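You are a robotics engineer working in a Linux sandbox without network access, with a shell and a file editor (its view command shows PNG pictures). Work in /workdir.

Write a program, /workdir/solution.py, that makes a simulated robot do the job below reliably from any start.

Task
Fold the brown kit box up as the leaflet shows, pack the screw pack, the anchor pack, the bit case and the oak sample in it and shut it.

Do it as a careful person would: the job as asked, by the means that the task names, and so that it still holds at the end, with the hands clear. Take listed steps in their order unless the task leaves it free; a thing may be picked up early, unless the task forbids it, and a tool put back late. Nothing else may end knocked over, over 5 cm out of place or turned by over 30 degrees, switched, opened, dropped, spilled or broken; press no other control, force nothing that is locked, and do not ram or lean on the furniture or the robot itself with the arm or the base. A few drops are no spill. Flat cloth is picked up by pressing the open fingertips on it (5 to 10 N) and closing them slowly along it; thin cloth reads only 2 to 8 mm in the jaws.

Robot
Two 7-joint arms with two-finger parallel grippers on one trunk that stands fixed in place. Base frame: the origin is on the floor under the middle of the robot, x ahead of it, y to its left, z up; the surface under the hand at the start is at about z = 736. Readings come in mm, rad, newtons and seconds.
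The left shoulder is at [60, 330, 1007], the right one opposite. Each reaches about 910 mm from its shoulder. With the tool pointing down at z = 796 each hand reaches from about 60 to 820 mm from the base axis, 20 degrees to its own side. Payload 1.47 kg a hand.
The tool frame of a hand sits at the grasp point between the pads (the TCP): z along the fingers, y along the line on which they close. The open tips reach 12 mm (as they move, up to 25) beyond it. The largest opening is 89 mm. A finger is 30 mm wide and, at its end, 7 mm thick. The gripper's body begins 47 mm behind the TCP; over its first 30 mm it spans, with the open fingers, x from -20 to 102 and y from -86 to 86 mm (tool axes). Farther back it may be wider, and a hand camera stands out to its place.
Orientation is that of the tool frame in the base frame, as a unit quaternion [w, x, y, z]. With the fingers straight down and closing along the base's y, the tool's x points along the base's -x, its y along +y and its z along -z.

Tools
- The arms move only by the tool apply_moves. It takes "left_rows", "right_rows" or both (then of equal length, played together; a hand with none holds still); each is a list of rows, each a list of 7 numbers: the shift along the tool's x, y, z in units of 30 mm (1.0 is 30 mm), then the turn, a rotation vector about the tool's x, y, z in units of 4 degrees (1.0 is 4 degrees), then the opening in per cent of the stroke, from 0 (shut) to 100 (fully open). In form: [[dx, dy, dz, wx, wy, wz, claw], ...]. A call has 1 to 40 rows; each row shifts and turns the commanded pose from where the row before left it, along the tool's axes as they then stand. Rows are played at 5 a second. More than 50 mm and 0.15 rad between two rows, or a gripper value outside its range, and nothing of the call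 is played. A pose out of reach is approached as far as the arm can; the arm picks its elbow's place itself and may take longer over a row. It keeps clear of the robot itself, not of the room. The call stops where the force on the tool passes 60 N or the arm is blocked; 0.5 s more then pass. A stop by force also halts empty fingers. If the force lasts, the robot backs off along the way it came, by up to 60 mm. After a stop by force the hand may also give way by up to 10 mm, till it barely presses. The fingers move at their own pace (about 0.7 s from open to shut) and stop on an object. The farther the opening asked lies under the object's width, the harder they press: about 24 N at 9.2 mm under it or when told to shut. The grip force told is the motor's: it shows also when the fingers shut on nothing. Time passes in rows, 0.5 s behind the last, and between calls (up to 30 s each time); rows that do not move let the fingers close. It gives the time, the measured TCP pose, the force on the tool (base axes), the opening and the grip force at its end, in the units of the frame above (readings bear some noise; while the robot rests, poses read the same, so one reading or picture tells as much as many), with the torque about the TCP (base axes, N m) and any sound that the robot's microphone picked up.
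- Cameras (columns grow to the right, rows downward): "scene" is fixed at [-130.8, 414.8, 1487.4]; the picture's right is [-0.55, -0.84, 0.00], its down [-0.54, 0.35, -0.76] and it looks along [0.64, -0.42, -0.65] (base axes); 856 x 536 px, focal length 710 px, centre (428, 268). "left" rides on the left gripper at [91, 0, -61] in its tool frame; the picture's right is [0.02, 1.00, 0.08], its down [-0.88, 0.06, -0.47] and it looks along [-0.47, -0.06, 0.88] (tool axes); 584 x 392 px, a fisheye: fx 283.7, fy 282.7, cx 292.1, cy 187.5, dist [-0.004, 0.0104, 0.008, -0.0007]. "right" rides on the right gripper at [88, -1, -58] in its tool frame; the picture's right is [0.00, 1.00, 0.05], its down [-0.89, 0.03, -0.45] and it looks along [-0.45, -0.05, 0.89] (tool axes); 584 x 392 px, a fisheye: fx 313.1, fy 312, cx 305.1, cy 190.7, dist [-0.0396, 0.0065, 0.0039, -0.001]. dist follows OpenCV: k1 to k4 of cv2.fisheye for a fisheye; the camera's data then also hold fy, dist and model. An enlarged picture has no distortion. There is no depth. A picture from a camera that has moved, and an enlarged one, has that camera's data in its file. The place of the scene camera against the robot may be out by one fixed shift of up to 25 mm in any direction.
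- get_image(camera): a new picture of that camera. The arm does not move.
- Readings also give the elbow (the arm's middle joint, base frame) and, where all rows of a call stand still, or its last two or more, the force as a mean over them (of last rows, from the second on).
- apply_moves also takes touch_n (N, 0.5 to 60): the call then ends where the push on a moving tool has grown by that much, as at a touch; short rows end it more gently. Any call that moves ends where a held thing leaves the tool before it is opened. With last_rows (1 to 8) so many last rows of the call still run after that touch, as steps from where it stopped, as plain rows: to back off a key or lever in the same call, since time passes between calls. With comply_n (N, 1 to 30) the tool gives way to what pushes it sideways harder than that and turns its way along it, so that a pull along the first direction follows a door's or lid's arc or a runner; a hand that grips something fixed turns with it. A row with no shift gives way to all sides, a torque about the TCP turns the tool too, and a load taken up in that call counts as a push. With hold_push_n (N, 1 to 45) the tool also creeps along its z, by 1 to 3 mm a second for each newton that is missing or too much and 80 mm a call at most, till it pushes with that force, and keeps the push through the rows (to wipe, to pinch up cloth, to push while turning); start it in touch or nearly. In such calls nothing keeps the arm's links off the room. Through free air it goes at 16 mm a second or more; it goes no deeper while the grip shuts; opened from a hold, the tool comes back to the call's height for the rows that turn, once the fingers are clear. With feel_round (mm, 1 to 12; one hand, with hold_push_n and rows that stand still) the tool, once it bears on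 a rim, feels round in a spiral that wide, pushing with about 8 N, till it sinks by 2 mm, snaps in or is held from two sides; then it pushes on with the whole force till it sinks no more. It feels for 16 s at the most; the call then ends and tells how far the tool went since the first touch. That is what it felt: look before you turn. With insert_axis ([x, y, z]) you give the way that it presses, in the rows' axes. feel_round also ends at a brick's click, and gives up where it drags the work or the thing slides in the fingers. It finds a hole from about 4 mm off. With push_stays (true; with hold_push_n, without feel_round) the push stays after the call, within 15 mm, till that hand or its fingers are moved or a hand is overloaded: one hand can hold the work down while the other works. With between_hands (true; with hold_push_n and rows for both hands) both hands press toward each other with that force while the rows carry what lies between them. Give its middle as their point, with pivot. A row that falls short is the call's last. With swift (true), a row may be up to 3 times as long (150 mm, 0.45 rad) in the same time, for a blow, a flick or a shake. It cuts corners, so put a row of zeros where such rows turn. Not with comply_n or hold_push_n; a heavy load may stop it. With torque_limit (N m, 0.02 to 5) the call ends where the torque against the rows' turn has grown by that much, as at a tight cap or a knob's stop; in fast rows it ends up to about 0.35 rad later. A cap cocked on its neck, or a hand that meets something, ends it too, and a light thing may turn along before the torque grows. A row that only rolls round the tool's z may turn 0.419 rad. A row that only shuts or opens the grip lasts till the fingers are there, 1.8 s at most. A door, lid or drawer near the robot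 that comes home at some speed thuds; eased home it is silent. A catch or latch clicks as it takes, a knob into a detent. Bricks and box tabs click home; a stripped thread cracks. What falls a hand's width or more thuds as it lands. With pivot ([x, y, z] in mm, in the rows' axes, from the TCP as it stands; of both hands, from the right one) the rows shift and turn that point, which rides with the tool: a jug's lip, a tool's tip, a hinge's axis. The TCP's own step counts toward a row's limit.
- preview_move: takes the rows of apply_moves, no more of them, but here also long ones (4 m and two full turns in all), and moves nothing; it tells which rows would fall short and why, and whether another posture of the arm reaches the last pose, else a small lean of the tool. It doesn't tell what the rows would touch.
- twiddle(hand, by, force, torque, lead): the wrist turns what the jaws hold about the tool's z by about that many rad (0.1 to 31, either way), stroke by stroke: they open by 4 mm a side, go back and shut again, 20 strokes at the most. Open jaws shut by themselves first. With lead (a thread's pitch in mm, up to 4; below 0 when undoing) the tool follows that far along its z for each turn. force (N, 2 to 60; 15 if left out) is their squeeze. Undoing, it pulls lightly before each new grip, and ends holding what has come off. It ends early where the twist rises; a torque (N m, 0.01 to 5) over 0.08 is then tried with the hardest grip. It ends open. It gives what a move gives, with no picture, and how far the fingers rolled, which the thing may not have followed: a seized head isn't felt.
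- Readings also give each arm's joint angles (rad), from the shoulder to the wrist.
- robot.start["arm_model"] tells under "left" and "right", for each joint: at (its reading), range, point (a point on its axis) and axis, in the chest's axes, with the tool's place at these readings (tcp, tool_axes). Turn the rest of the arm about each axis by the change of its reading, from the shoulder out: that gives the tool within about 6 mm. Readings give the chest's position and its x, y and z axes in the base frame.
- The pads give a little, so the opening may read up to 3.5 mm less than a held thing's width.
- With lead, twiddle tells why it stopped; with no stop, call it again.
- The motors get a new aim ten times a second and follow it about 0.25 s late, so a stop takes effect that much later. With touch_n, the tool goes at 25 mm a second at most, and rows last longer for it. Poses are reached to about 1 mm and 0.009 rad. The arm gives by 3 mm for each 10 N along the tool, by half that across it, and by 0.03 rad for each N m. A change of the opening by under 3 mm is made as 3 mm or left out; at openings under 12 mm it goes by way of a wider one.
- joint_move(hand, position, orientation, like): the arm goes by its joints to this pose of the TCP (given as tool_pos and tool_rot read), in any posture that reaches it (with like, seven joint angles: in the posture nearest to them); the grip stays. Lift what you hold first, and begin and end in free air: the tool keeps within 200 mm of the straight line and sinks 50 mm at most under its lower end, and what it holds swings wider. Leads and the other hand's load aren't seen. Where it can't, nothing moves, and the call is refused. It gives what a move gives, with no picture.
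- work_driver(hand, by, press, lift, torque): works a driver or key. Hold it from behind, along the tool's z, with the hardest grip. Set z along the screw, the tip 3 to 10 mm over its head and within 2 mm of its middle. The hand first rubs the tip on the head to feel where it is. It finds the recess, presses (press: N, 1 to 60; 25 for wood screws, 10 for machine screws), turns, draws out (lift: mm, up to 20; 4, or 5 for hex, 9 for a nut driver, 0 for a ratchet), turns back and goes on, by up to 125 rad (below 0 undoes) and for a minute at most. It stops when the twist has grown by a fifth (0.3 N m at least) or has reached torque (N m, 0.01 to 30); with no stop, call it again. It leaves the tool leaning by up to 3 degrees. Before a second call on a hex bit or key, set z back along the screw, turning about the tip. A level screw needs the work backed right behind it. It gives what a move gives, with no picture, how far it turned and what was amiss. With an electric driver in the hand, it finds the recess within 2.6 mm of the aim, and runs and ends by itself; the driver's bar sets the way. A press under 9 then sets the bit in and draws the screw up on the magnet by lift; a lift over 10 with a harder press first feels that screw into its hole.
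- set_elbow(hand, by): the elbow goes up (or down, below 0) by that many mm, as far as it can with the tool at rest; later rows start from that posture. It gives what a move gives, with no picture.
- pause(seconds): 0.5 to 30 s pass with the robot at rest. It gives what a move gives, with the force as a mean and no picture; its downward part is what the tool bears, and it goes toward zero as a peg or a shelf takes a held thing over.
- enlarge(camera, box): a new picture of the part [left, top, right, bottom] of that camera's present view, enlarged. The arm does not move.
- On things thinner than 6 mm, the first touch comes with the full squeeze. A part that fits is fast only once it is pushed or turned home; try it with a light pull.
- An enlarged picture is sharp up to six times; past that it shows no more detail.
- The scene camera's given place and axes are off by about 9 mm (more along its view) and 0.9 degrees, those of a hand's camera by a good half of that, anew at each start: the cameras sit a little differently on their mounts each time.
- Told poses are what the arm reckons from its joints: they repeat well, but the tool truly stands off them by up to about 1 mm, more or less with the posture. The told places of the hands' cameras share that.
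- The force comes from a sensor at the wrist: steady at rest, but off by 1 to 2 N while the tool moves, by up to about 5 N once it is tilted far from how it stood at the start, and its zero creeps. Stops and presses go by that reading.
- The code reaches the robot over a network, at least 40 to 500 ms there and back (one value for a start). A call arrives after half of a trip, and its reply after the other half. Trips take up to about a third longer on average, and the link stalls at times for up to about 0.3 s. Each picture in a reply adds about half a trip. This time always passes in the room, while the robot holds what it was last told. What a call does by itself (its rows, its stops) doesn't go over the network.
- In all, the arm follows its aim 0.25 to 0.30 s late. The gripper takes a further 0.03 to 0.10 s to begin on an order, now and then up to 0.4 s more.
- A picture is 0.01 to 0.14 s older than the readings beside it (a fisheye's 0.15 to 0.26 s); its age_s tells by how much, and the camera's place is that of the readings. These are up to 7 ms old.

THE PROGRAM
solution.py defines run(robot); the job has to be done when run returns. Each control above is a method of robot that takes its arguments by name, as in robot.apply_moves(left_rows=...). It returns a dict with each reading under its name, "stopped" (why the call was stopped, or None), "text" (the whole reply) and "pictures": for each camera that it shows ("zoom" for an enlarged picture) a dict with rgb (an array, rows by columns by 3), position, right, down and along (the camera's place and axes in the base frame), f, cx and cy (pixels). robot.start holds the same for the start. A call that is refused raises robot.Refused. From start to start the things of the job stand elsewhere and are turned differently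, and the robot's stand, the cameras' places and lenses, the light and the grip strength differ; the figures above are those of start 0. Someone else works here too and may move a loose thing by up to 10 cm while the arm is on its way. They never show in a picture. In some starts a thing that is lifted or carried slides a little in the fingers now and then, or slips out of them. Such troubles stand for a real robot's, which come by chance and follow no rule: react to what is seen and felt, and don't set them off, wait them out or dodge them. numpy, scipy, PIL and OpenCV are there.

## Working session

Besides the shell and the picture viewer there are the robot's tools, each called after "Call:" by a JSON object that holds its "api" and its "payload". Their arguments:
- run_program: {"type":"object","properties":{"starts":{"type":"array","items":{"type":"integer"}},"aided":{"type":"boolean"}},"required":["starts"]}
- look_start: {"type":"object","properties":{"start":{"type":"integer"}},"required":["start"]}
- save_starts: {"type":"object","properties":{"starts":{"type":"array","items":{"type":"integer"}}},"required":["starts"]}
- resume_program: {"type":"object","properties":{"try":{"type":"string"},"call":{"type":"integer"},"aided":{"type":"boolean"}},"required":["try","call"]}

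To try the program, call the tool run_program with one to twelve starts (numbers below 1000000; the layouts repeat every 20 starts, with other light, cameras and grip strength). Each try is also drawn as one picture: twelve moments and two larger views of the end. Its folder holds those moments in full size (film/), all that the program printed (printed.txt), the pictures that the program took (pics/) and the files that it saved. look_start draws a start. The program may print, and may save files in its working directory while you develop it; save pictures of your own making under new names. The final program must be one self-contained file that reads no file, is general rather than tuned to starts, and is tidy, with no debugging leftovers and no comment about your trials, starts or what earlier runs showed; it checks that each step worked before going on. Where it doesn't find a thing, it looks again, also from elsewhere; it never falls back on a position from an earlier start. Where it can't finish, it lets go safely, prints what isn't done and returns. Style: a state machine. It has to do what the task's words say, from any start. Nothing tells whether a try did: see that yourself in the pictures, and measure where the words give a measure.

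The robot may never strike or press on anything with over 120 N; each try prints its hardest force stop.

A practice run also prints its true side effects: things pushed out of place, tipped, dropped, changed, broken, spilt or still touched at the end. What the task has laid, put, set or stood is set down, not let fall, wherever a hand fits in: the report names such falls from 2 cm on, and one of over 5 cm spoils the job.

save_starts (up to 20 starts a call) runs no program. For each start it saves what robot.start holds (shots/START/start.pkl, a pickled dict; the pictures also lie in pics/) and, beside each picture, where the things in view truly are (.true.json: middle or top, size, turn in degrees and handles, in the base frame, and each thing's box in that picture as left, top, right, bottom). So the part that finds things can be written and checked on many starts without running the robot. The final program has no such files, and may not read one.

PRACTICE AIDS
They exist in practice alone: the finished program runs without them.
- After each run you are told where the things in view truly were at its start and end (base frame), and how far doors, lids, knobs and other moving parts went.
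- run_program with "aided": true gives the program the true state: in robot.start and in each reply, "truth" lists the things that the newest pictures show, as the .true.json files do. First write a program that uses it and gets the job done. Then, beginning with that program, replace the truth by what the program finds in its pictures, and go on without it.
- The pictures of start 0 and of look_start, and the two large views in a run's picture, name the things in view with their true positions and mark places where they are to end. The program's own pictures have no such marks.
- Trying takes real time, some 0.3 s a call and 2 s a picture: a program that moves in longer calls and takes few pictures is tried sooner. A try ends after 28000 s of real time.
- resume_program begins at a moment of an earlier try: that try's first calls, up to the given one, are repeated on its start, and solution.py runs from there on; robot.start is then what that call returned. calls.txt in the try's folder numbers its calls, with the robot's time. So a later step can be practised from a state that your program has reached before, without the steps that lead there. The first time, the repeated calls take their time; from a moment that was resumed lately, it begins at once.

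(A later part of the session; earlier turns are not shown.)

Call:
{"api": "run_program", "payload": {"starts": [300,304,305,306,307,311,312,314,316,317], "aided": true}}

```text
start 300: the program ran to its end; ended at 697 s after 346 calls; force stops 0; side effects: none; picture: runs/074_start300/film.png
truly, at the start (base frame, mm): brown kit box middle [477.0, 32.0, 738.0], turned 141.0 degrees; screw pack middle [778.0, -273.0, 745.0], turned 60.0 degrees; brown kit box inside top [476.0, 31.0, 739.0], turned 141.0 degrees; anchor pack middle [453.0, 421.0, 746.0], turned -161.0 degrees; bit case middle [550.0, 312.0, 746.0], turned 163.0 degrees; oak sample middle [588.0, -276.0, 745.0], turned -9.0 degrees; brown kit box right front ear middle [442.0, 198.0, 738.0], turned to -0.0 degrees (shut 90.0, open 0.0); brown kit box inner wall middle [582.0, 160.0, 738.0], turned to -0.0 degrees (shut 90.0, open 0.0); brown kit box wall top middle [563.0, 137.0, 738.0], turned to -0.0 degrees (shut 90.0, open 0.0); brown kit box front wall middle [544.0, 114.0, 738.0], turned to -0.0 degrees (shut 90.0, open 0.0); brown kit box right side middle [374.0, 116.0, 738.0], turned to 0.0 degrees (shut 90.0, open 0.0); brown kit box left back ear middle [513.0, -134.0, 738.0], turned to 0.0 degrees (shut 90.0, open 0.0); brown kit box left lid wing middle [439.0, -208.0, 738.0], turned to 0.0 degrees (shut 90.0, open 0.0); brown kit box back wall middle [410.0, -50.0, 738.0], turned to -0.0 degrees (shut 90.0, open 0.0); brown kit box lid middle [346.0, -127.0, 738.0], turned to -0.0 degrees (shut 90.0, open 0.0); brown kit box left side middle [580.0, -53.0, 738.0], turned to 0.0 degrees (shut 90.0, open 0.0)
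truly, at the end (base frame, mm): brown kit box middle [460.0, 26.0, 738.0], turned -178.0 degrees; screw pack middle [778.0, -273.0, 745.0], turned 60.0 degrees; brown kit box inside top [460.0, 24.0, 740.0], turned -178.0 degrees; anchor pack middle [453.0, 421.0, 746.0], turned -161.0 degrees; bit case middle [550.0, 312.0, 746.0], turned 163.0 degrees; oak sample middle [852.0, -511.0, 745.0], turned 120.0 degrees; brown kit box inner wall middle [457.0, 112.0, 798.0], turned to 45.4 degrees (shut 90.0, open 0.0); brown kit box wall top middle [456.0, 136.0, 783.0], turned to 57.0 degrees (shut 90.0, open 0.0); brown kit box right back ear middle [379.0, -53.0, 770.0], turned to 88.8 degrees (shut 90.0, open 0.0); brown kit box right side middle [348.0, 22.0, 764.0], turned to 78.3 degrees (shut 90.0, open 0.0); brown kit box front wall middle [457.0, 121.0, 759.0], turned to 51.7 degrees (shut 90.0, open 0.0); brown kit box left front ear middle [540.0, 110.0, 770.0], turned to 78.4 degrees (shut 90.0, open 0.0); brown kit box right front ear middle [375.0, 104.0, 770.0], turned to 80.2 degrees (shut 90.0, open 0.0); brown kit box left side middle [571.0, 29.0, 764.0], turned to 78.3 degrees (shut 90.0, open 0.0); brown kit box left back ear middle [545.0, -49.0, 770.0], turned to 87.6 degrees (shut 90.0, open 0.0); brown kit box back wall middle [463.0, -80.0, 738.0], turned to -0.0 degrees (shut 90.0, open 0.0)
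truly, parts that move: brown kit box right front ear turns from 90 (shut) to 0 (open) degrees: -0 at the start, -0.1 to 149.7 on the way, 80.2 at the end; brown kit box inner wall turns from 90 (shut) to 0 (open) degrees: -0 at the start, -0.7 to 69.9 on the way, 45.4 at the end; brown kit box wall top turns from 90 (shut) to 0 (open) degrees: -0 at the start, -1 to 98.6 on the way, 57 at the end; brown kit box front wall turns from 90 (shut) to 0 (open) degrees: -0 at the start, -0 to 90.5 on the way, 51.7 at the end; brown kit box right side turns from 90 (shut) to 0 (open) degrees: 0 at the start, 0 to 134.1 on the way, 78.3 at the end; brown kit box left back ear turns from 90 (shut) to 0 (open) degrees: 0 at the start, -1.1 to 157.2 on the way, 87.6 at the end; brown kit box left lid wing turns from 90 (shut) to 0 (open) degrees: 0 at the start, 0 to 0 on the way, 0 at the end; brown kit box back wall turns from 90 (shut) to 0 (open) degrees: -0 at the start, -1.4 to 5.8 on the way, -0 at the end
Stopped, because the left hand fell 19 mm short. Not done: rolling the front wall, locking the tabs, raising the back wall, folding the lid's wings, folding the lid's flap, packing the screw pack, packing the anchor pack, packing the bit case, packing the oak sample, shutting the lid.

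start 304: the program ran to its end; ended at 1006 s after 498 calls; force stops 0; side effects: none; picture: runs/074_start304/film.png
truly, at the start (base frame, mm): brown kit box middle [631.0, -71.0, 748.0], turned 3.0 degrees; screw pack middle [603.0, -355.0, 756.0], turned -3.0 degrees; brown kit box inside top [631.0, -70.0, 749.0], turned 3.0 degrees; anchor pack middle [503.0, -345.0, 756.0], turned 78.0 degrees; bit case middle [512.0, 363.0, 755.0], turned 66.0 degrees; oak sample middle [887.0, 219.0, 755.0], turned 4.0 degrees; brown kit box left lid wing middle [509.0, 120.0, 748.0], turned to 0.0 degrees (shut 90.0, open 0.0); brown kit box left front ear middle [512.0, -177.0, 748.0], turned to -0.0 degrees (shut 90.0, open 0.0); brown kit box left back ear middle [503.0, 22.0, 748.0], turned to 0.0 degrees (shut 90.0, open 0.0); brown kit box left side middle [508.0, -77.0, 748.0], turned to 0.0 degrees (shut 90.0, open 0.0); brown kit box lid middle [622.0, 122.0, 748.0], turned to 0.0 degrees (shut 90.0, open 0.0); brown kit box lid flap middle [618.0, 211.0, 748.0], turned to 0.0 degrees (shut 90.0, open 0.0); brown kit box back wall middle [627.0, 28.0, 748.0], turned to -0.0 degrees (shut 90.0, open 0.0); brown kit box front wall middle [636.0, -170.0, 748.0], turned to -0.0 degrees (shut 90.0, open 0.0); brown kit box wall top middle [637.0, -198.0, 748.0], turned to -0.0 degrees (shut 90.0, open 0.0); brown kit box inner wall middle [638.0, -226.0, 748.0], turned to -0.0 degrees (shut 90.0, open 0.0)
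truly, at the end (base frame, mm): brown kit box wall top middle [523.0, -167.0, 797.0], turned to 88.3 degrees (shut 90.0, open 0.0); brown kit box front wall middle [523.0, -170.0, 773.0], turned to 89.4 degrees (shut 90.0, open 0.0); brown kit box back wall middle [524.0, -20.0, 773.0], turned to 87.5 degrees (shut 90.0, open 0.0); brown kit box inner wall middle [523.0, -163.0, 773.0], turned to 90.9 degrees (shut 90.0, open 0.0); brown kit box lid flap middle [523.0, -159.0, 773.0], turned to 85.5 degrees (shut 90.0, open 0.0); brown kit box lid middle [523.0, -89.0, 795.0], turned to 94.2 degrees (shut 90.0, open 0.0); brown kit box left side middle [424.0, -95.0, 773.0], turned to 89.5 degrees (shut 90.0, open 0.0); brown kit box right side middle [623.0, -96.0, 773.0], turned to 89.5 degrees (shut 90.0, open 0.0)
truly, parts that move: brown kit box left lid wing turns from 90 (shut) to 0 (open) degrees: 0 at the start, -0.8 to 169.1 on the way, 91.6 at the end; brown kit box left front ear turns from 90 (shut) to 0 (open) degrees: -0 at the start, -0 to 153.3 on the way, 89.6 at the end; brown kit box left back ear turns from 90 (shut) to 0 (open) degrees: 0 at the start, 0 to 157.7 on the way, 89.6 at the end; brown kit box left side turns from 90 (shut) to 0 (open) degrees: 0 at the start, 0 to 133.5 on the way, 89.5 at the end; brown kit box lid turns from 90 (shut) to 0 (open) degrees: 0 at the start, -0.4 to 94.2 on the way, 94.2 at the end; brown kit box lid flap turns from 90 (shut) to 0 (open) degrees: 0 at the start, -1.1 to 105.3 on the way, 85.5 at the end; brown kit box back wall turns from 90 (shut) to 0 (open) degrees: -0 at the start, -0 to 90.5 on the way, 87.5 at the end; brown kit box front wall turns from 90 (shut) to 0 (open) degrees: -0 at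 the start, -0 to 90.5 on the way, 89.4 at the end

start 305: the program ran to its end; ended at 854 s after 470 calls; force stops 0; side effects: none; picture: runs/074_start305/film.png
truly, at the start (base frame, mm): brown kit box middle [469.0, -77.0, 743.0], turned 25.0 degrees; screw pack middle [498.0, -368.0, 751.0], turned -87.0 degrees; brown kit box inside top [468.0, -76.0, 744.0], turned 25.0 degrees; anchor pack middle [392.0, 409.0, 750.0], turned -83.0 degrees; bit case middle [636.0, -404.0, 749.0], turned -64.0 degrees; oak sample middle [581.0, 394.0, 750.0], turned -132.0 degrees; brown kit box inner wall middle [536.0, -222.0, 743.0], turned to -0.0 degrees (shut 90.0, open 0.0); brown kit box wall top middle [525.0, -198.0, 743.0], turned to -0.0 degrees (shut 90.0, open 0.0); brown kit box right lid wing middle [493.0, 163.0, 743.0], turned to 0.0 degrees (shut 90.0, open 0.0); brown kit box front wall middle [513.0, -173.0, 743.0], turned to -0.0 degrees (shut 90.0, open 0.0); brown kit box lid middle [383.0, 109.0, 743.0], turned to -0.0 degrees (shut 90.0, open 0.0); brown kit box left front ear middle [394.0, -232.0, 743.0], turned to -0.0 degrees (shut 90.0, open 0.0); brown kit box lid flap middle [342.0, 196.0, 743.0], turned to 0.0 degrees (shut 90.0, open 0.0); brown kit box back wall middle [425.0, 18.0, 743.0], turned to -0.0 degrees (shut 90.0, open 0.0); brown kit box right back ear middle [546.0, 74.0, 743.0], turned to 0.0 degrees (shut 90.0, open 0.0); brown kit box left lid wing middle [270.0, 60.0, 743.0], turned to 0.0 degrees (shut 90.0, open 0.0)
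truly, at the end (base frame, mm): brown kit box inside top [439.0, -79.0, 744.0], turned -1.0 degrees; brown kit box wall top middle [438.0, -159.0, 791.0], turned to 89.9 degrees (shut 90.0, open 0.0); brown kit box front wall middle [438.0, -162.0, 767.0], turned to 89.4 degrees (shut 90.0, open 0.0); brown kit box back wall middle [440.0, 1.0, 767.0], turned to 87.4 degrees (shut 90.0, open 0.0); brown kit box inner wall middle [438.0, -155.0, 767.0], turned to 89.2 degrees (shut 90.0, open 0.0); brown kit box lid flap middle [438.0, -151.0, 768.0], turned to 85.9 degrees (shut 90.0, open 0.0); brown kit box lid middle [439.0, -74.0, 789.0], turned to 93.7 degrees (shut 90.0, open 0.0); brown kit box right lid wing middle [543.0, -77.0, 771.0], turned to 90.6 degrees (shut 90.0, open 0.0); brown kit box left lid wing middle [335.0, -75.0, 771.0], turned to 92.7 degrees (shut 90.0, open 0.0); brown kit box right side middle [548.0, -82.0, 767.0], turned to 89.4 degrees (shut 90.0, open 0.0); brown kit box left side middle [330.0, -80.0, 767.0], turned to 89.4 degrees (shut 90.0, open 0.0)
truly, parts that move: brown kit box inner wall turns from 90 (shut) to 0 (open) degrees: -0 at the start, -0.8 to 104.5 on the way, 89.2 at the end; brown kit box wall top turns from 90 (shut) to 0 (open) degrees: -0 at the start, -1.1 to 98.1 on the way, 89.9 at the end; brown kit box right lid wing turns from 90 (shut) to 0 (open) degrees: 0 at the start, 0 to 166.6 on the way, 90.6 at the end; brown kit box front wall turns from 90 (shut) to 0 (open) degrees: -0 at the start, -0 to 90.5 on the way, 89.4 at the end; brown kit box lid turns from 90 (shut) to 0 (open) degrees: -0 at the start, -0.6 to 93.7 on the way, 93.7 at the end; brown kit box left front ear turns from 90 (shut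) to 0 (open) degrees: -0 at the start, -0 to 152.3 on the way, 89.6 at the end; brown kit box lid flap turns from 90 (shut) to 0 (open) degrees: 0 at the start, -1.5 to 105.4 on the way, 85.9 at the end; brown kit box back wall turns from 90 (shut) to 0 (open) degrees: -0 at the start, -0 to 90.5 on the way, 87.4 at the end

start 306: the program ran to its end; ended at 940 s after 502 calls; force stops 0; side effects: none; picture: runs/074_start306/film.png
truly, at the start (base frame, mm): brown kit box middle [442.0, 105.0, 751.0], turned 156.0 degrees; screw pack middle [453.0, -406.0, 758.0], turned 65.0 degrees; brown kit box inside top [441.0, 104.0, 753.0], turned 156.0 degrees; anchor pack middle [479.0, 352.0, 759.0], turned -14.0 degrees; bit case middle [378.0, -266.0, 759.0], turned 27.0 degrees; oak sample middle [591.0, 392.0, 759.0], turned -157.0 degrees; brown kit box left lid wing middle [476.0, -122.0, 751.0], turned to 0.0 degrees (shut 90.0, open 0.0); brown kit box lid middle [363.0, -68.0, 751.0], turned to -0.0 degrees (shut 90.0, open 0.0); brown kit box left back ear middle [525.0, -39.0, 751.0], turned to 0.0 degrees (shut 90.0, open 0.0); brown kit box lid flap middle [327.0, -148.0, 751.0], turned to 0.0 degrees (shut 90.0, open 0.0); brown kit box back wall middle [401.0, 16.0, 751.0], turned to -0.0 degrees (shut 90.0, open 0.0); brown kit box front wall middle [482.0, 194.0, 751.0], turned to -0.0 degrees (shut 90.0, open 0.0); brown kit box wall top middle [493.0, 219.0, 751.0], turned to -0.0 degrees (shut 90.0, open 0.0); brown kit box left side middle [565.0, 49.0, 751.0], turned to 0.0 degrees (shut 90.0, open 0.0); brown kit box right front ear middle [360.0, 253.0, 751.0], turned to -0.0 degrees (shut 90.0, open 0.0); brown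 kit box inner wall middle [504.0, 244.0, 751.0], turned to -0.0 degrees (shut 90.0, open 0.0)
truly, at the end (base frame, mm): brown kit box wall top middle [431.0, 131.0, 799.0], turned to 89.5 degrees (shut 90.0, open 0.0); brown kit box front wall middle [431.0, 135.0, 776.0], turned to 89.4 degrees (shut 90.0, open 0.0); brown kit box back wall middle [437.0, -13.0, 775.0], turned to 87.5 degrees (shut 90.0, open 0.0); brown kit box inner wall middle [431.0, 128.0, 776.0], turned to 89.7 degrees (shut 90.0, open 0.0); brown kit box lid flap middle [431.0, 123.0, 774.0], turned to 85.1 degrees (shut 90.0, open 0.0); brown kit box lid middle [434.0, 54.0, 797.0], turned to 94.6 degrees (shut 90.0, open 0.0); brown kit box right side middle [323.0, 56.0, 775.0], turned to 89.6 degrees (shut 90.0, open 0.0); brown kit box left side middle [545.0, 66.0, 775.0], turned to 89.6 degrees (shut 90.0, open 0.0)
truly, parts that move: brown kit box left lid wing turns from 90 (shut) to 0 (open) degrees: 0 at the start, 0 to 172 on the way, 94 at the end; brown kit box lid turns from 90 (shut) to 0 (open) degrees: -0 at the start, -0.3 to 94.6 on the way, 94.6 at the end; brown kit box left back ear turns from 90 (shut) to 0 (open) degrees: 0 at the start, -1.3 to 157.3 on the way, 89.5 at the end; brown kit box lid flap turns from 90 (shut) to 0 (open) degrees: 0 at the start, -1.3 to 107.8 on the way, 85.1 at the end; brown kit box back wall turns from 90 (shut) to 0 (open) degrees: -0 at the start, -0 to 90.6 on the way, 87.5 at the end; brown kit box front wall turns from 90 (shut) to 0 (open) degrees: -0 at the start, -0 to 90.6 on the way, 89.4 at the end; brown kit box wall top turns from 90 (shut) to 0 (open) degrees: -0 at the start, -1.3 to 98.1 on the way, 89.5 at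 the end; brown kit box left side turns from 90 (shut) to 0 (open) degrees: 0 at the start, 0 to 134.9 on the way, 89.6 at the end

start 307: the program ran to its end; ended at 1067 s after 565 calls; force stops 0; side effects: none; picture: runs/074_start307/film.png
truly, at the start (base frame, mm): brown kit box middle [412.0, 17.0, 749.0], turned -174.0 degrees; screw pack middle [368.0, 461.0, 756.0], turned 68.0 degrees; brown kit box inside top [412.0, 15.0, 751.0], turned -174.0 degrees; anchor pack middle [508.0, -348.0, 757.0], turned 48.0 degrees; bit case middle [779.0, -264.0, 756.0], turned -19.0 degrees; oak sample middle [351.0, 278.0, 757.0], turned 75.0 degrees; brown kit box left lid wing middle [545.0, -173.0, 749.0], turned to 0.0 degrees (shut 90.0, open 0.0); brown kit box inner wall middle [397.0, 171.0, 749.0], turned to 0.0 degrees (shut 90.0, open 0.0); brown kit box wall top middle [400.0, 145.0, 749.0], turned to -0.0 degrees (shut 90.0, open 0.0); brown kit box front wall middle [402.0, 119.0, 749.0], turned to -0.0 degrees (shut 90.0, open 0.0); brown kit box lid flap middle [440.0, -274.0, 749.0], turned to 0.0 degrees (shut 90.0, open 0.0); brown kit box left front ear middle [525.0, 134.0, 749.0], turned to -0.0 degrees (shut 90.0, open 0.0); brown kit box lid middle [431.0, -181.0, 749.0], turned to 0.0 degrees (shut 90.0, open 0.0); brown kit box left back ear middle [545.0, -72.0, 749.0], turned to 0.0 degrees (shut 90.0, open 0.0); brown kit box right front ear middle [278.0, 110.0, 749.0], turned to -0.0 degrees (shut 90.0, open 0.0); brown kit box left side middle [536.0, 29.0, 749.0], turned to 0.0 degrees (shut 90.0, open 0.0)
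truly, at the end (base frame, mm): brown kit box middle [423.0, 27.0, 749.0], turned -179.0 degrees; brown kit box wall top middle [422.0, 103.0, 795.0], turned to 88.0 degrees (shut 90.0, open 0.0); brown kit box front wall middle [422.0, 107.0, 772.0], turned to 89.4 degrees (shut 90.0, open 0.0); brown kit box back wall middle [424.0, -53.0, 772.0], turned to 87.4 degrees (shut 90.0, open 0.0); brown kit box inner wall middle [422.0, 99.0, 773.0], turned to 91.1 degrees (shut 90.0, open 0.0); brown kit box lid flap middle [422.0, 95.0, 771.0], turned to 85.1 degrees (shut 90.0, open 0.0); brown kit box lid middle [423.0, 20.0, 792.0], turned to 94.5 degrees (shut 90.0, open 0.0); brown kit box right lid wing middle [327.0, 21.0, 775.0], turned to 92.3 degrees (shut 90.0, open 0.0); brown kit box right side middle [322.0, 26.0, 772.0], turned to 89.6 degrees (shut 90.0, open 0.0); brown kit box left side middle [524.0, 28.0, 772.0], turned to 89.5 degrees (shut 90.0, open 0.0)
truly, parts that move: brown kit box left lid wing turns from 90 (shut) to 0 (open) degrees: 0 at the start, 0 to 169.6 on the way, 92 at the end; brown kit box inner wall turns from 90 (shut) to 0 (open) degrees: 0 at the start, -1.5 to 109.3 on the way, 91.1 at the end; brown kit box wall top turns from 90 (shut) to 0 (open) degrees: -0 at the start, -1 to 98.5 on the way, 88 at the end; brown kit box front wall turns from 90 (shut) to 0 (open) degrees: -0 at the start, -0 to 93.2 on the way, 89.4 at the end; brown kit box lid flap turns from 90 (shut) to 0 (open) degrees: 0 at the start, -1.1 to 105.1 on the way, 85.1 at the end; brown kit box left front ear turns from 90 (shut) to 0 (open) degrees: -0 at the start, -0.2 to 148.6 on the way, 89.6 at the end; brown kit box lid turns from 90 (shut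) to 0 (open) degrees: 0 at the start, -0.5 to 94.5 on the way, 94.5 at the end; brown kit box left back ear turns from 90 (shut) to 0 (open) degrees: 0 at the start, -0.2 to 157.3 on the way, 89.5 at the end

start 311: the program ran to its end; ended at 864 s after 463 calls; force stops 0; side effects: none; picture: runs/074_start311/film.png
truly, at the start (base frame, mm): brown kit box middle [419.0, 63.0, 747.0], turned 161.0 degrees; screw pack middle [346.0, -322.0, 755.0], turned -138.0 degrees; brown kit box inside top [418.0, 61.0, 749.0], turned 161.0 degrees; anchor pack middle [547.0, 476.0, 755.0], turned -121.0 degrees; bit case middle [476.0, -296.0, 755.0], turned -20.0 degrees; oak sample middle [425.0, 338.0, 755.0], turned -11.0 degrees; brown kit box left lid wing middle [463.0, -156.0, 747.0], turned to 0.0 degrees (shut 90.0, open 0.0); brown kit box inner wall middle [467.0, 204.0, 747.0], turned to 0.0 degrees (shut 90.0, open 0.0); brown kit box wall top middle [459.0, 180.0, 747.0], turned to -0.0 degrees (shut 90.0, open 0.0); brown kit box front wall middle [451.0, 155.0, 747.0], turned to -0.0 degrees (shut 90.0, open 0.0); brown kit box lid middle [358.0, -117.0, 747.0], turned to 0.0 degrees (shut 90.0, open 0.0); brown kit box right front ear middle [336.0, 198.0, 747.0], turned to -0.0 degrees (shut 90.0, open 0.0); brown kit box lid flap middle [329.0, -200.0, 747.0], turned to 0.0 degrees (shut 90.0, open 0.0); brown kit box left back ear middle [503.0, -68.0, 747.0], turned to 0.0 degrees (shut 90.0, open 0.0); brown kit box back wall middle [387.0, -29.0, 747.0], turned to -0.0 degrees (shut 90.0, open 0.0); brown kit box right side middle [303.0, 103.0, 747.0], turned to 0.0 degrees (shut 90.0, open 0.0)
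truly, at the end (base frame, mm): brown kit box wall top middle [414.0, 141.0, 792.0], turned to 88.0 degrees (shut 90.0, open 0.0); brown kit box front wall middle [414.0, 145.0, 770.0], turned to 89.3 degrees (shut 90.0, open 0.0); brown kit box back wall middle [420.0, -7.0, 770.0], turned to 87.2 degrees (shut 90.0, open 0.0); brown kit box inner wall middle [414.0, 137.0, 770.0], turned to 91.1 degrees (shut 90.0, open 0.0); brown kit box lid flap middle [414.0, 133.0, 770.0], turned to 85.4 degrees (shut 90.0, open 0.0); brown kit box lid middle [417.0, 62.0, 790.0], turned to 94.2 degrees (shut 90.0, open 0.0); brown kit box right lid wing middle [321.0, 60.0, 773.0], turned to 87.6 degrees (shut 90.0, open 0.0); brown kit box left lid wing middle [513.0, 69.0, 773.0], turned to 90.2 degrees (shut 90.0, open 0.0); brown kit box right side middle [317.0, 65.0, 770.0], turned to 89.4 degrees (shut 90.0, open 0.0); brown kit box left side middle [517.0, 74.0, 770.0], turned to 89.4 degrees (shut 90.0, open 0.0); leaflet middle [741.0, 27.0, 878.0], turned -85.0 degrees
truly, parts that move: brown kit box left lid wing turns from 90 (shut) to 0 (open) degrees: 0 at the start, 0 to 168.8 on the way, 90.2 at the end; brown kit box inner wall turns from 90 (shut) to 0 (open) degrees: 0 at the start, -0.8 to 109.4 on the way, 91.1 at the end; brown kit box wall top turns from 90 (shut) to 0 (open) degrees: -0 at the start, -1.2 to 98.4 on the way, 88 at the end; brown kit box front wall turns from 90 (shut) to 0 (open) degrees: -0 at the start, -0 to 90.6 on the way, 89.3 at the end; brown kit box lid turns from 90 (shut) to 0 (open) degrees: 0 at the start, -0.3 to 94.2 on the way, 94.2 at the end; brown kit box right front ear turns from 90 (shut) to 0 (open) degrees: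 -0 at the start, -0 to 151.8 on the way, 89.6 at the end; brown kit box lid flap turns from 90 (shut) to 0 (open) degrees: 0 at the start, -0.4 to 104.4 on the way, 85.4 at the end; brown kit box left back ear turns from 90 (shut) to 0 (open) degrees: 0 at the start, -0.7 to 157 on the way, 89.4 at the end

start 312: the program ran to its end; ended at 862 s after 457 calls; force stops 0; side effects: none; picture: runs/074_start312/film.png
truly, at the start (base frame, mm): brown kit box middle [437.0, 38.0, 743.0], turned -154.0 degrees; screw pack middle [438.0, -348.0, 751.0], turned -27.0 degrees; brown kit box inside top [438.0, 37.0, 745.0], turned -154.0 degrees; anchor pack middle [322.0, 370.0, 751.0], turned -51.0 degrees; bit case middle [649.0, -270.0, 750.0], turned 107.0 degrees; oak sample middle [413.0, 350.0, 751.0], turned -86.0 degrees; brown kit box right lid wing middle [409.0, -185.0, 743.0], turned to 0.0 degrees (shut 90.0, open 0.0); brown kit box left front ear middle [514.0, 187.0, 743.0], turned to -0.0 degrees (shut 90.0, open 0.0); brown kit box inner wall middle [371.0, 171.0, 743.0], turned to -0.0 degrees (shut 90.0, open 0.0); brown kit box lid middle [519.0, -126.0, 743.0], turned to -0.0 degrees (shut 90.0, open 0.0); brown kit box right back ear middle [358.0, -106.0, 743.0], turned to 0.0 degrees (shut 90.0, open 0.0); brown kit box wall top middle [383.0, 147.0, 743.0], turned to -0.0 degrees (shut 90.0, open 0.0); brown kit box front wall middle [395.0, 123.0, 743.0], turned to -0.0 degrees (shut 90.0, open 0.0); brown kit box back wall middle [480.0, -47.0, 743.0], turned to -0.0 degrees (shut 90.0, open 0.0); brown kit box lid flap middle [557.0, -203.0, 743.0], turned to 0.0 degrees (shut 90.0, open 0.0); brown kit box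 left side middle [558.0, 98.0, 743.0], turned to 0.0 degrees (shut 90.0, open 0.0)
truly, at the end (base frame, mm): brown kit box wall top middle [425.0, 147.0, 792.0], turned to 88.1 degrees (shut 90.0, open 0.0); brown kit box front wall middle [425.0, 150.0, 768.0], turned to 89.4 degrees (shut 90.0, open 0.0); brown kit box back wall middle [432.0, 8.0, 768.0], turned to 87.4 degrees (shut 90.0, open 0.0); brown kit box inner wall middle [425.0, 143.0, 768.0], turned to 91.1 degrees (shut 90.0, open 0.0); brown kit box lid flap middle [425.0, 139.0, 770.0], turned to 86.3 degrees (shut 90.0, open 0.0); brown kit box lid middle [428.0, 73.0, 791.0], turned to 93.3 degrees (shut 90.0, open 0.0); brown kit box right lid wing middle [323.0, 70.0, 772.0], turned to 93.6 degrees (shut 90.0, open 0.0); brown kit box right side middle [317.0, 74.0, 768.0], turned to 89.4 degrees (shut 90.0, open 0.0); brown kit box left side middle [539.0, 85.0, 768.0], turned to 89.3 degrees (shut 90.0, open 0.0); leaflet middle [769.0, 174.0, 875.0], turned -74.0 degrees
truly, parts that move: brown kit box right lid wing turns from 90 (shut) to 0 (open) degrees: 0 at the start, 0 to 172 on the way, 93.6 at the end; brown kit box left front ear turns from 90 (shut) to 0 (open) degrees: -0 at the start, -1.4 to 149.3 on the way, 89.6 at the end; brown kit box inner wall turns from 90 (shut) to 0 (open) degrees: -0 at the start, -0.8 to 108.6 on the way, 91.1 at the end; brown kit box lid turns from 90 (shut) to 0 (open) degrees: -0 at the start, -0.2 to 93.3 on the way, 93.3 at the end; brown kit box right back ear turns from 90 (shut) to 0 (open) degrees: 0 at the start, -0.1 to 158.1 on the way, 89.4 at the end; brown kit box wall top turns from 90 (shut) to 0 (open) degrees: -0 at the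 start, -1 to 98.5 on the way, 88.1 at the end; brown kit box front wall turns from 90 (shut) to 0 (open) degrees: -0 at the start, -0 to 90.5 on the way, 89.4 at the end; brown kit box back wall turns from 90 (shut) to 0 (open) degrees: -0 at the start, -0.1 to 90.5 on the way, 87.4 at the end

start 314: the program ran to its end; ended at 215 s after 93 calls; force stops 0; side effects: none; picture: runs/074_start314/film.png
truly, at the start (base frame, mm): brown kit box middle [507.0, 134.0, 740.0], turned -153.0 degrees; screw pack middle [526.0, -232.0, 748.0], turned -161.0 degrees; brown kit box inside top [508.0, 132.0, 742.0], turned -153.0 degrees; anchor pack middle [606.0, 598.0, 748.0], turned 33.0 degrees; bit case middle [612.0, -270.0, 748.0], turned 109.0 degrees; oak sample middle [389.0, 486.0, 748.0], turned -158.0 degrees; brown kit box inner wall middle [434.0, 275.0, 740.0], turned to -0.0 degrees (shut 90.0, open 0.0); brown kit box wall top middle [447.0, 250.0, 740.0], turned to -0.0 degrees (shut 90.0, open 0.0); brown kit box front wall middle [460.0, 225.0, 740.0], turned to -0.0 degrees (shut 90.0, open 0.0); brown kit box left front ear middle [576.0, 286.0, 740.0], turned to -0.0 degrees (shut 90.0, open 0.0); brown kit box right back ear middle [437.0, -17.0, 740.0], turned to 0.0 degrees (shut 90.0, open 0.0); brown kit box right lid wing middle [492.0, -102.0, 740.0], turned to 0.0 degrees (shut 90.0, open 0.0); brown kit box right front ear middle [343.0, 166.0, 740.0], turned to -0.0 degrees (shut 90.0, open 0.0); brown kit box right side middle [390.0, 73.0, 740.0], turned to 0.0 degrees (shut 90.0, open 0.0); brown kit box back wall middle [554.0, 43.0, 740.0], turned to -0.0 degrees (shut 90.0, open 0.0); brown kit box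 left side middle [624.0, 194.0, 740.0], turned to 0.0 degrees (shut 90.0, open 0.0)
truly, at the end (base frame, mm): brown kit box middle [507.0, 134.0, 741.0], turned -153.0 degrees; screw pack middle [702.0, -220.0, 748.0], turned 57.0 degrees; brown kit box inside top [508.0, 132.0, 742.0], turned -153.0 degrees; anchor pack middle [606.0, 598.0, 748.0], turned 33.0 degrees; bit case middle [612.0, -270.0, 748.0], turned 109.0 degrees; oak sample middle [389.0, 486.0, 748.0], turned -158.0 degrees; brown kit box lid flap middle [641.0, -126.0, 740.0], turned to 0.0 degrees (shut 90.0, open 0.0); brown kit box lid middle [598.0, -44.0, 740.0], turned to 0.0 degrees (shut 90.0, open 0.0); brown kit box left lid wing middle [708.0, 9.0, 740.0], turned to 0.0 degrees (shut 90.0, open 0.0); brown kit box right lid wing middle [492.0, -102.0, 740.0], turned to 0.0 degrees (shut 90.0, open 0.0); brown kit box back wall middle [554.0, 43.0, 741.0], turned to -0.0 degrees (shut 90.0, open 0.0); brown kit box left back ear middle [671.0, 103.0, 741.0], turned to -0.0 degrees (shut 90.0, open 0.0); brown kit box right back ear middle [437.0, -17.0, 741.0], turned to -0.0 degrees (shut 90.0, open 0.0); brown kit box left front ear middle [576.0, 286.0, 741.0], turned to 0.0 degrees (shut 90.0, open 0.0); brown kit box inner wall middle [434.0, 275.0, 741.0], turned to -0.0 degrees (shut 90.0, open 0.0); brown kit box left side middle [624.0, 194.0, 741.0], turned to -0.0 degrees (shut 90.0, open 0.0)
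truly, parts that move: brown kit box inner wall turns from 90 (shut) to 0 (open) degrees: -0 at the start, -0 to -0 on the way, -0 at the end; brown kit box wall top turns from 90 (shut) to 0 (open) degrees: -0 at the start, -0 to -0 on the way, -0 at the end; brown kit box front wall turns from 90 (shut) to 0 (open) degrees: -0 at the start, -0 to -0 on the way, 0 at the end; brown kit box left front ear turns from 90 (shut) to 0 (open) degrees: -0 at the start, -0 to -0 on the way, 0 at the end; brown kit box right back ear turns from 90 (shut) to 0 (open) degrees: 0 at the start, 0 to 0 on the way, -0 at the end; brown kit box right lid wing turns from 90 (shut) to 0 (open) degrees: 0 at the start, 0 to 0 on the way, 0 at the end; brown kit box right front ear turns from 90 (shut) to 0 (open) degrees: -0 at the start, -0 to -0 on the way, 0 at the end; brown kit box right side turns from 90 (shut) to 0 (open) degrees: 0 at the start, 0 to 0 on the way, -0 at the end

start 316: the program ran to its end; ended at 963 s after 518 calls; force stops 0; side effects: none; picture: runs/074_start316/film.png
truly, at the start (base frame, mm): brown kit box middle [414.0, 149.0, 751.0], turned 174.0 degrees; screw pack middle [674.0, -204.0, 758.0], turned 66.0 degrees; brown kit box inside top [414.0, 147.0, 753.0], turned 174.0 degrees; anchor pack middle [637.0, 389.0, 759.0], turned 37.0 degrees; bit case middle [465.0, -331.0, 758.0], turned -6.0 degrees; oak sample middle [522.0, 517.0, 759.0], turned 113.0 degrees; brown kit box left lid wing middle [519.0, -66.0, 751.0], turned to 0.0 degrees (shut 90.0, open 0.0); brown kit box left back ear middle [540.0, 34.0, 751.0], turned to 0.0 degrees (shut 90.0, open 0.0); brown kit box lid middle [394.0, -50.0, 751.0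], turned to 0.0 degrees (shut 90.0, open 0.0); brown kit box lid flap middle [384.0, -142.0, 751.0], turned to 0.0 degrees (shut 90.0, open 0.0); brown kit box back wall middle [404.0, 47.0, 751.0], turned to -0.0 degrees (shut 90.0, open 0.0); leaflet middle [739.0, 119.0, 882.0], turned -78.0 degrees; brown kit box left side middle [550.0, 135.0, 751.0], turned to 0.0 degrees (shut 90.0, open 0.0); brown kit box front wall middle [425.0, 251.0, 751.0], turned to -0.0 degrees (shut 90.0, open 0.0); brown kit box wall top middle [428.0, 280.0, 751.0], turned to -0.0 degrees (shut 90.0, open 0.0); brown kit box inner wall middle [431.0, 309.0, 751.0], turned to -0.0 degrees (shut 90.0, open 0.0)
truly, at the end (base frame, mm): brown kit box wall top middle [397.0, 146.0, 803.0], turned to 88.0 degrees (shut 90.0, open 0.0); brown kit box front wall middle [397.0, 150.0, 777.0], turned to 89.5 degrees (shut 90.0, open 0.0); brown kit box inner wall middle [397.0, 142.0, 778.0], turned to 91.2 degrees (shut 90.0, open 0.0); brown kit box back wall middle [399.0, -4.0, 777.0], turned to 88.5 degrees (shut 90.0, open 0.0); brown kit box lid flap middle [397.0, 138.0, 779.0], turned to 87.6 degrees (shut 90.0, open 0.0); brown kit box lid middle [398.0, 67.0, 802.0], turned to 92.4 degrees (shut 90.0, open 0.0); brown kit box right lid wing middle [293.0, 68.0, 782.0], turned to 94.2 degrees (shut 90.0, open 0.0); brown kit box right side middle [287.0, 72.0, 777.0], turned to 89.5 degrees (shut 90.0, open 0.0); brown kit box left side middle [509.0, 74.0, 777.0], turned to 89.3 degrees (shut 90.0, open 0.0); leaflet middle [742.0, 116.0, 882.0], turned -79.0 degrees
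truly, parts that move: brown kit box left lid wing turns from 90 (shut) to 0 (open) degrees: 0 at the start, 0 to 171.5 on the way, 93.8 at the end; brown kit box left back ear turns from 90 (shut) to 0 (open) degrees: 0 at the start, -0.4 to 157.3 on the way, 89.5 at the end; brown kit box lid turns from 90 (shut) to 0 (open) degrees: 0 at the start, -0.5 to 92.4 on the way, 92.4 at the end; brown kit box lid flap turns from 90 (shut) to 0 (open) degrees: 0 at the start, -1.2 to 107 on the way, 87.6 at the end; brown kit box back wall turns from 90 (shut) to 0 (open) degrees: -0 at the start, -0 to 90.5 on the way, 88.5 at the end; brown kit box left side turns from 90 (shut) to 0 (open) degrees: 0 at the start, 0 to 134.3 on the way, 89.3 at the end; brown kit box front wall turns from 90 (shut) to 0 (open) degrees: -0 at the start, -0 to 90.5 on the way, 89.5 at the end; brown kit box wall top turns from 90 (shut) to 0 (open) degrees: -0 at the start, -1.4 to 98.4 on the way, 88 at the end

start 317: the program ran to its end; ended at 1307 s after 778 calls; force stops 0; side effects: none; picture: runs/074_start317/film.png
truly, at the start (base frame, mm): brown kit box middle [430.0, 271.0, 734.0], turned -171.0 degrees; screw pack middle [633.0, -189.0, 741.0], turned 149.0 degrees; brown kit box inside top [430.0, 270.0, 735.0], turned -171.0 degrees; anchor pack middle [365.0, 520.0, 742.0], turned -167.0 degrees; bit case middle [411.0, -159.0, 740.0], turned 18.0 degrees; oak sample middle [646.0, 513.0, 741.0], turned -22.0 degrees; brown kit box inner wall middle [408.0, 417.0, 734.0], turned to 0.0 degrees (shut 90.0, open 0.0); brown kit box wall top middle [412.0, 393.0, 734.0], turned to -0.0 degrees (shut 90.0, open 0.0); brown kit box front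 wall middle [416.0, 367.0, 734.0], turned to -0.0 degrees (shut 90.0, open 0.0); brown kit box left front ear middle [545.0, 392.0, 734.0], turned to -0.0 degrees (shut 90.0, open 0.0); brown kit box lid flap middle [471.0, -1.0, 734.0], turned to 0.0 degrees (shut 90.0, open 0.0); brown kit box lid middle [458.0, 85.0, 734.0], turned to 0.0 degrees (shut 90.0, open 0.0); brown kit box left side middle [560.0, 291.0, 734.0], turned to 0.0 degrees (shut 90.0, open 0.0); brown kit box right front ear middle [285.0, 353.0, 734.0], turned to -0.0 degrees (shut 90.0, open 0.0); brown kit box right lid wing middle [339.0, 64.0, 734.0], turned to 0.0 degrees (shut 90.0, open 0.0); brown kit box left lid wing middle [579.0, 100.0, 734.0], turned to 0.0 degrees (shut 90.0, open 0.0)
truly, at the end (base frame, mm): brown kit box middle [432.0, 99.0, 734.0], turned -178.0 degrees; screw pack middle [373.0, 112.0, 744.0], turned 91.0 degrees; brown kit box inside top [432.0, 98.0, 735.0], turned -178.0 degrees; anchor pack middle [328.0, 731.0, 742.0], turned -61.0 degrees; bit case middle [856.0, -155.0, 740.0], turned 54.0 degrees; oak sample middle [646.0, 513.0, 741.0], turned -22.0 degrees; brown kit box lid flap middle [440.0, -119.0, 867.0], turned to 44.3 degrees (shut 90.0, open 0.0); brown kit box lid middle [438.0, -64.0, 805.0], turned to 0.1 degrees (shut 90.0, open 0.0); brown kit box left lid wing middle [542.0, -52.0, 820.0], turned to 91.6 degrees (shut 90.0, open 0.0); brown kit box right lid wing middle [333.0, -59.0, 820.0], turned to 91.9 degrees (shut 90.0, open 0.0); brown kit box back wall middle [435.0, 7.0, 748.0], turned to 38.9 degrees (shut 90.0, open 0.0); brown kit box left back ear middle [519.0, 31.0, 756.0], turned to 89.4 degrees (shut 90.0, open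 0.0); brown kit box right back ear middle [351.0, 25.0, 756.0], turned to 88.9 degrees (shut 90.0, open 0.0); brown kit box left side middle [541.0, 103.0, 756.0], turned to 89.6 degrees (shut 90.0, open 0.0); brown kit box right side middle [323.0, 95.0, 756.0], turned to 89.6 degrees (shut 90.0, open 0.0); brown kit box wall top middle [430.0, 170.0, 778.0], turned to 90.6 degrees (shut 90.0, open 0.0)
truly, parts that move: brown kit box inner wall turns from 90 (shut) to 0 (open) degrees: 0 at the start, -0.6 to 103.5 on the way, 88.4 at the end; brown kit box wall top turns from 90 (shut) to 0 (open) degrees: -0 at the start, -0.9 to 98.6 on the way, 90.6 at the end; brown kit box front wall turns from 90 (shut) to 0 (open) degrees: -0 at the start, -0 to 90.6 on the way, 89.3 at the end; brown kit box left front ear turns from 90 (shut) to 0 (open) degrees: -0 at the start, -0.1 to 150.5 on the way, 89.6 at the end; brown kit box lid flap turns from 90 (shut) to 0 (open) degrees: 0 at the start, -0.5 to 88.6 on the way, 44.3 at the end; brown kit box lid turns from 90 (shut) to 0 (open) degrees: 0 at the start, -0.2 to 13.1 on the way, 0.1 at the end; brown kit box left side turns from 90 (shut) to 0 (open) degrees: 0 at the start, 0 to 134 on the way, 89.6 at the end; brown kit box right front ear turns from 90 (shut) to 0 (open) degrees: -0 at the start, -0.1 to 150 on the way, 89.6 at the end
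Stopped, because the anchor pack could not be gripped. Not done: packing the anchor pack, packing the bit case, packing the oak sample, shutting the lid.
```

```bash
cd /workdir && cp -r src dev/src_074 && dev/s . '^!!|Error|File |REM [^h]|thud|SCR|== END' 200
```

```text
# runs/074_start300
 SCR oak sample [849.3 -508.8 736.4] 299 809
 SCR box [487.5 -6.4 736.4] 161.38805889004252
!! TROUBLE roll_front_wall the inner wall jammed
!! TROUBLE roll_front_wall the inner wall jammed
!! TROUBLE roll_front_wall a wall of the box was not gripped
!! TROUBLE roll_front_wall the left hand fell 19 mm short
== END call 346 t 697 E[-2 8 -1]0 bw=-1 fw=52 iw=45 lbe=89 lfe=78 lid=3 ls=78 rbe=90 rfe=80 rlw=1 rs=78 wt=57
# runs/074_start304
 SCR bit case [844.1 313.5 745.6] 7 784
 SCR box [597.4 -36.3 745.6] 24.46724606669871
== END call 498 t 1006 E[1 -1 0]0 bw=87 fw=90 iw=92 lbe=90 lf=86 lfe=89 lid=94 llw=93 ls=90 rbe=90 rfe=91 rlw=91 rs=90 wt=89
# runs/074_start305
 SCR anchor pack [887.1 194.9 741.3] 37 838
 SCR box [449.6 -50.7 741.3] -23.73005002641836
== END call 470 t 854 E[-1 -3 0]-1 bw=87 fw=90 iw=90 lbe=90 lf=86 lfe=91 lid=94 llw=94 ls=90 rbe=89 rfe=90 rlw=91 rs=89 wt=91
# runs/074_start306
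 SCR anchor pack [836.8 461.3 749.4] 194 788
 SCR bit case [738.8 -296.4 749.4] -125 680
 SCR box [428.9 52.4 749.4] 194.50896305327598
== END call 502 t 940 E[-2 0 0]0 bw=87 fw=90 iw=89 lbe=89 lf=86 lfe=91 lid=94 llw=95 ls=89 rbe=90 rfe=89 rlw=94 rs=90 wt=90
# runs/074_start307
 SCR anchor pack [720.5 -505.3 747.8] 47 683
 SCR oak sample [539.9 457.7 747.8] -88 497
 SCR box [403.8 -18.1 747.8] 200.1238242132968
222 crease_inner_wall:12 F [-0.7 -75. 49. ] f[-2 -3 -1] w3 fw=93 lfe=102 rfe=102 wt=36 E[-3 1 0]1 REM the left wrist leant on something, up to 7 N
223 crease_inner_wall:13 F [0.1 -106.5 40.5] f[-3 2 -3] w3 fw=53 lfe=76 rfe=78 wt=43 E[-2 1 0]1 REM the left wrist leant on something, up to 4 N
!! TROUBLE pack_bit the bit case slipped from the fingers
!! TROUBLE pack_bit the bit case could not be gripped
== END call 565 t 1067 E[-1 -1 0]0 bw=87 fw=90 iw=91 lbe=89 lf=86 lfe=90 lid=93 llw=93 ls=89 rbe=89 rfe=89 rlw=93 rs=90 wt=88
# runs/074_start311
 SCR anchor pack [799.2 578.3 745.7] -17 780
 SCR box [413.5 60.7 745.7] 202.2405671561398
== END call 463 t 864 E[-1 -1 0]-1 bw=86 fw=89 iw=91 lbe=89 lf=85 lfe=90 lid=94 llw=90 ls=89 rbe=90 rfe=89 rlw=88 rs=90 wt=88
# runs/074_start312
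 SCR oak sample [430.7 560.7 741.8] -21 437
 SCR box [415.4 42.3 741.8] 202.12035438697623
== END call 457 t 862 E[0 -2 0]-0 bw=88 fw=89 iw=92 lbe=90 lf=87 lfe=90 lid=92 llw=95 ls=88 rbe=90 rfe=89 rlw=94 rs=90 wt=89
# runs/074_start314
 SCR screw pack [702.6 -219.9 738.2] -123 652
!! SCRAMBLE the anchor pack could not be gripped
== END call 93 t 215 E[0 0 1]-1 
# runs/074_start316
 SCR oak sample [773. 628.1 749.8] -62 773
 SCR box [404.7 206.7 749.8] 150.52323682376587
== END call 518 t 962 E[0 -1 0]0 bw=88 fw=90 iw=92 lbe=89 lf=88 lfe=91 lid=92 llw=94 ls=88 rbe=90 rfe=89 rlw=94 rs=90 wt=89
# runs/074_start317
 SCR anchor pack [328.4 729.8 732.8] 120 481
 SCR bit case [853.4 -156.3 732.8] 77 812
 SCR box [405.4 325.3 732.8] 213.17797167280878
!! TROUBLE pack_anchor the anchor pack could not be gripped
!! TROUBLE pack_anchor the anchor pack could not be gripped
!! TROUBLE pack_anchor the anchor pack could not be gripped
!! TROUBLE pack_anchor the anchor pack could not be gripped
== END call 778 t 1307 E[1 2 -1]-0 bw=40 fw=90 iw=89 lbe=90 lf=44 lfe=91 lid=0 llw=92 ls=89 rbe=89 rfe=89 rlw=92 rs=90 wt=92
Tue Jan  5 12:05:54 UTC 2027
```

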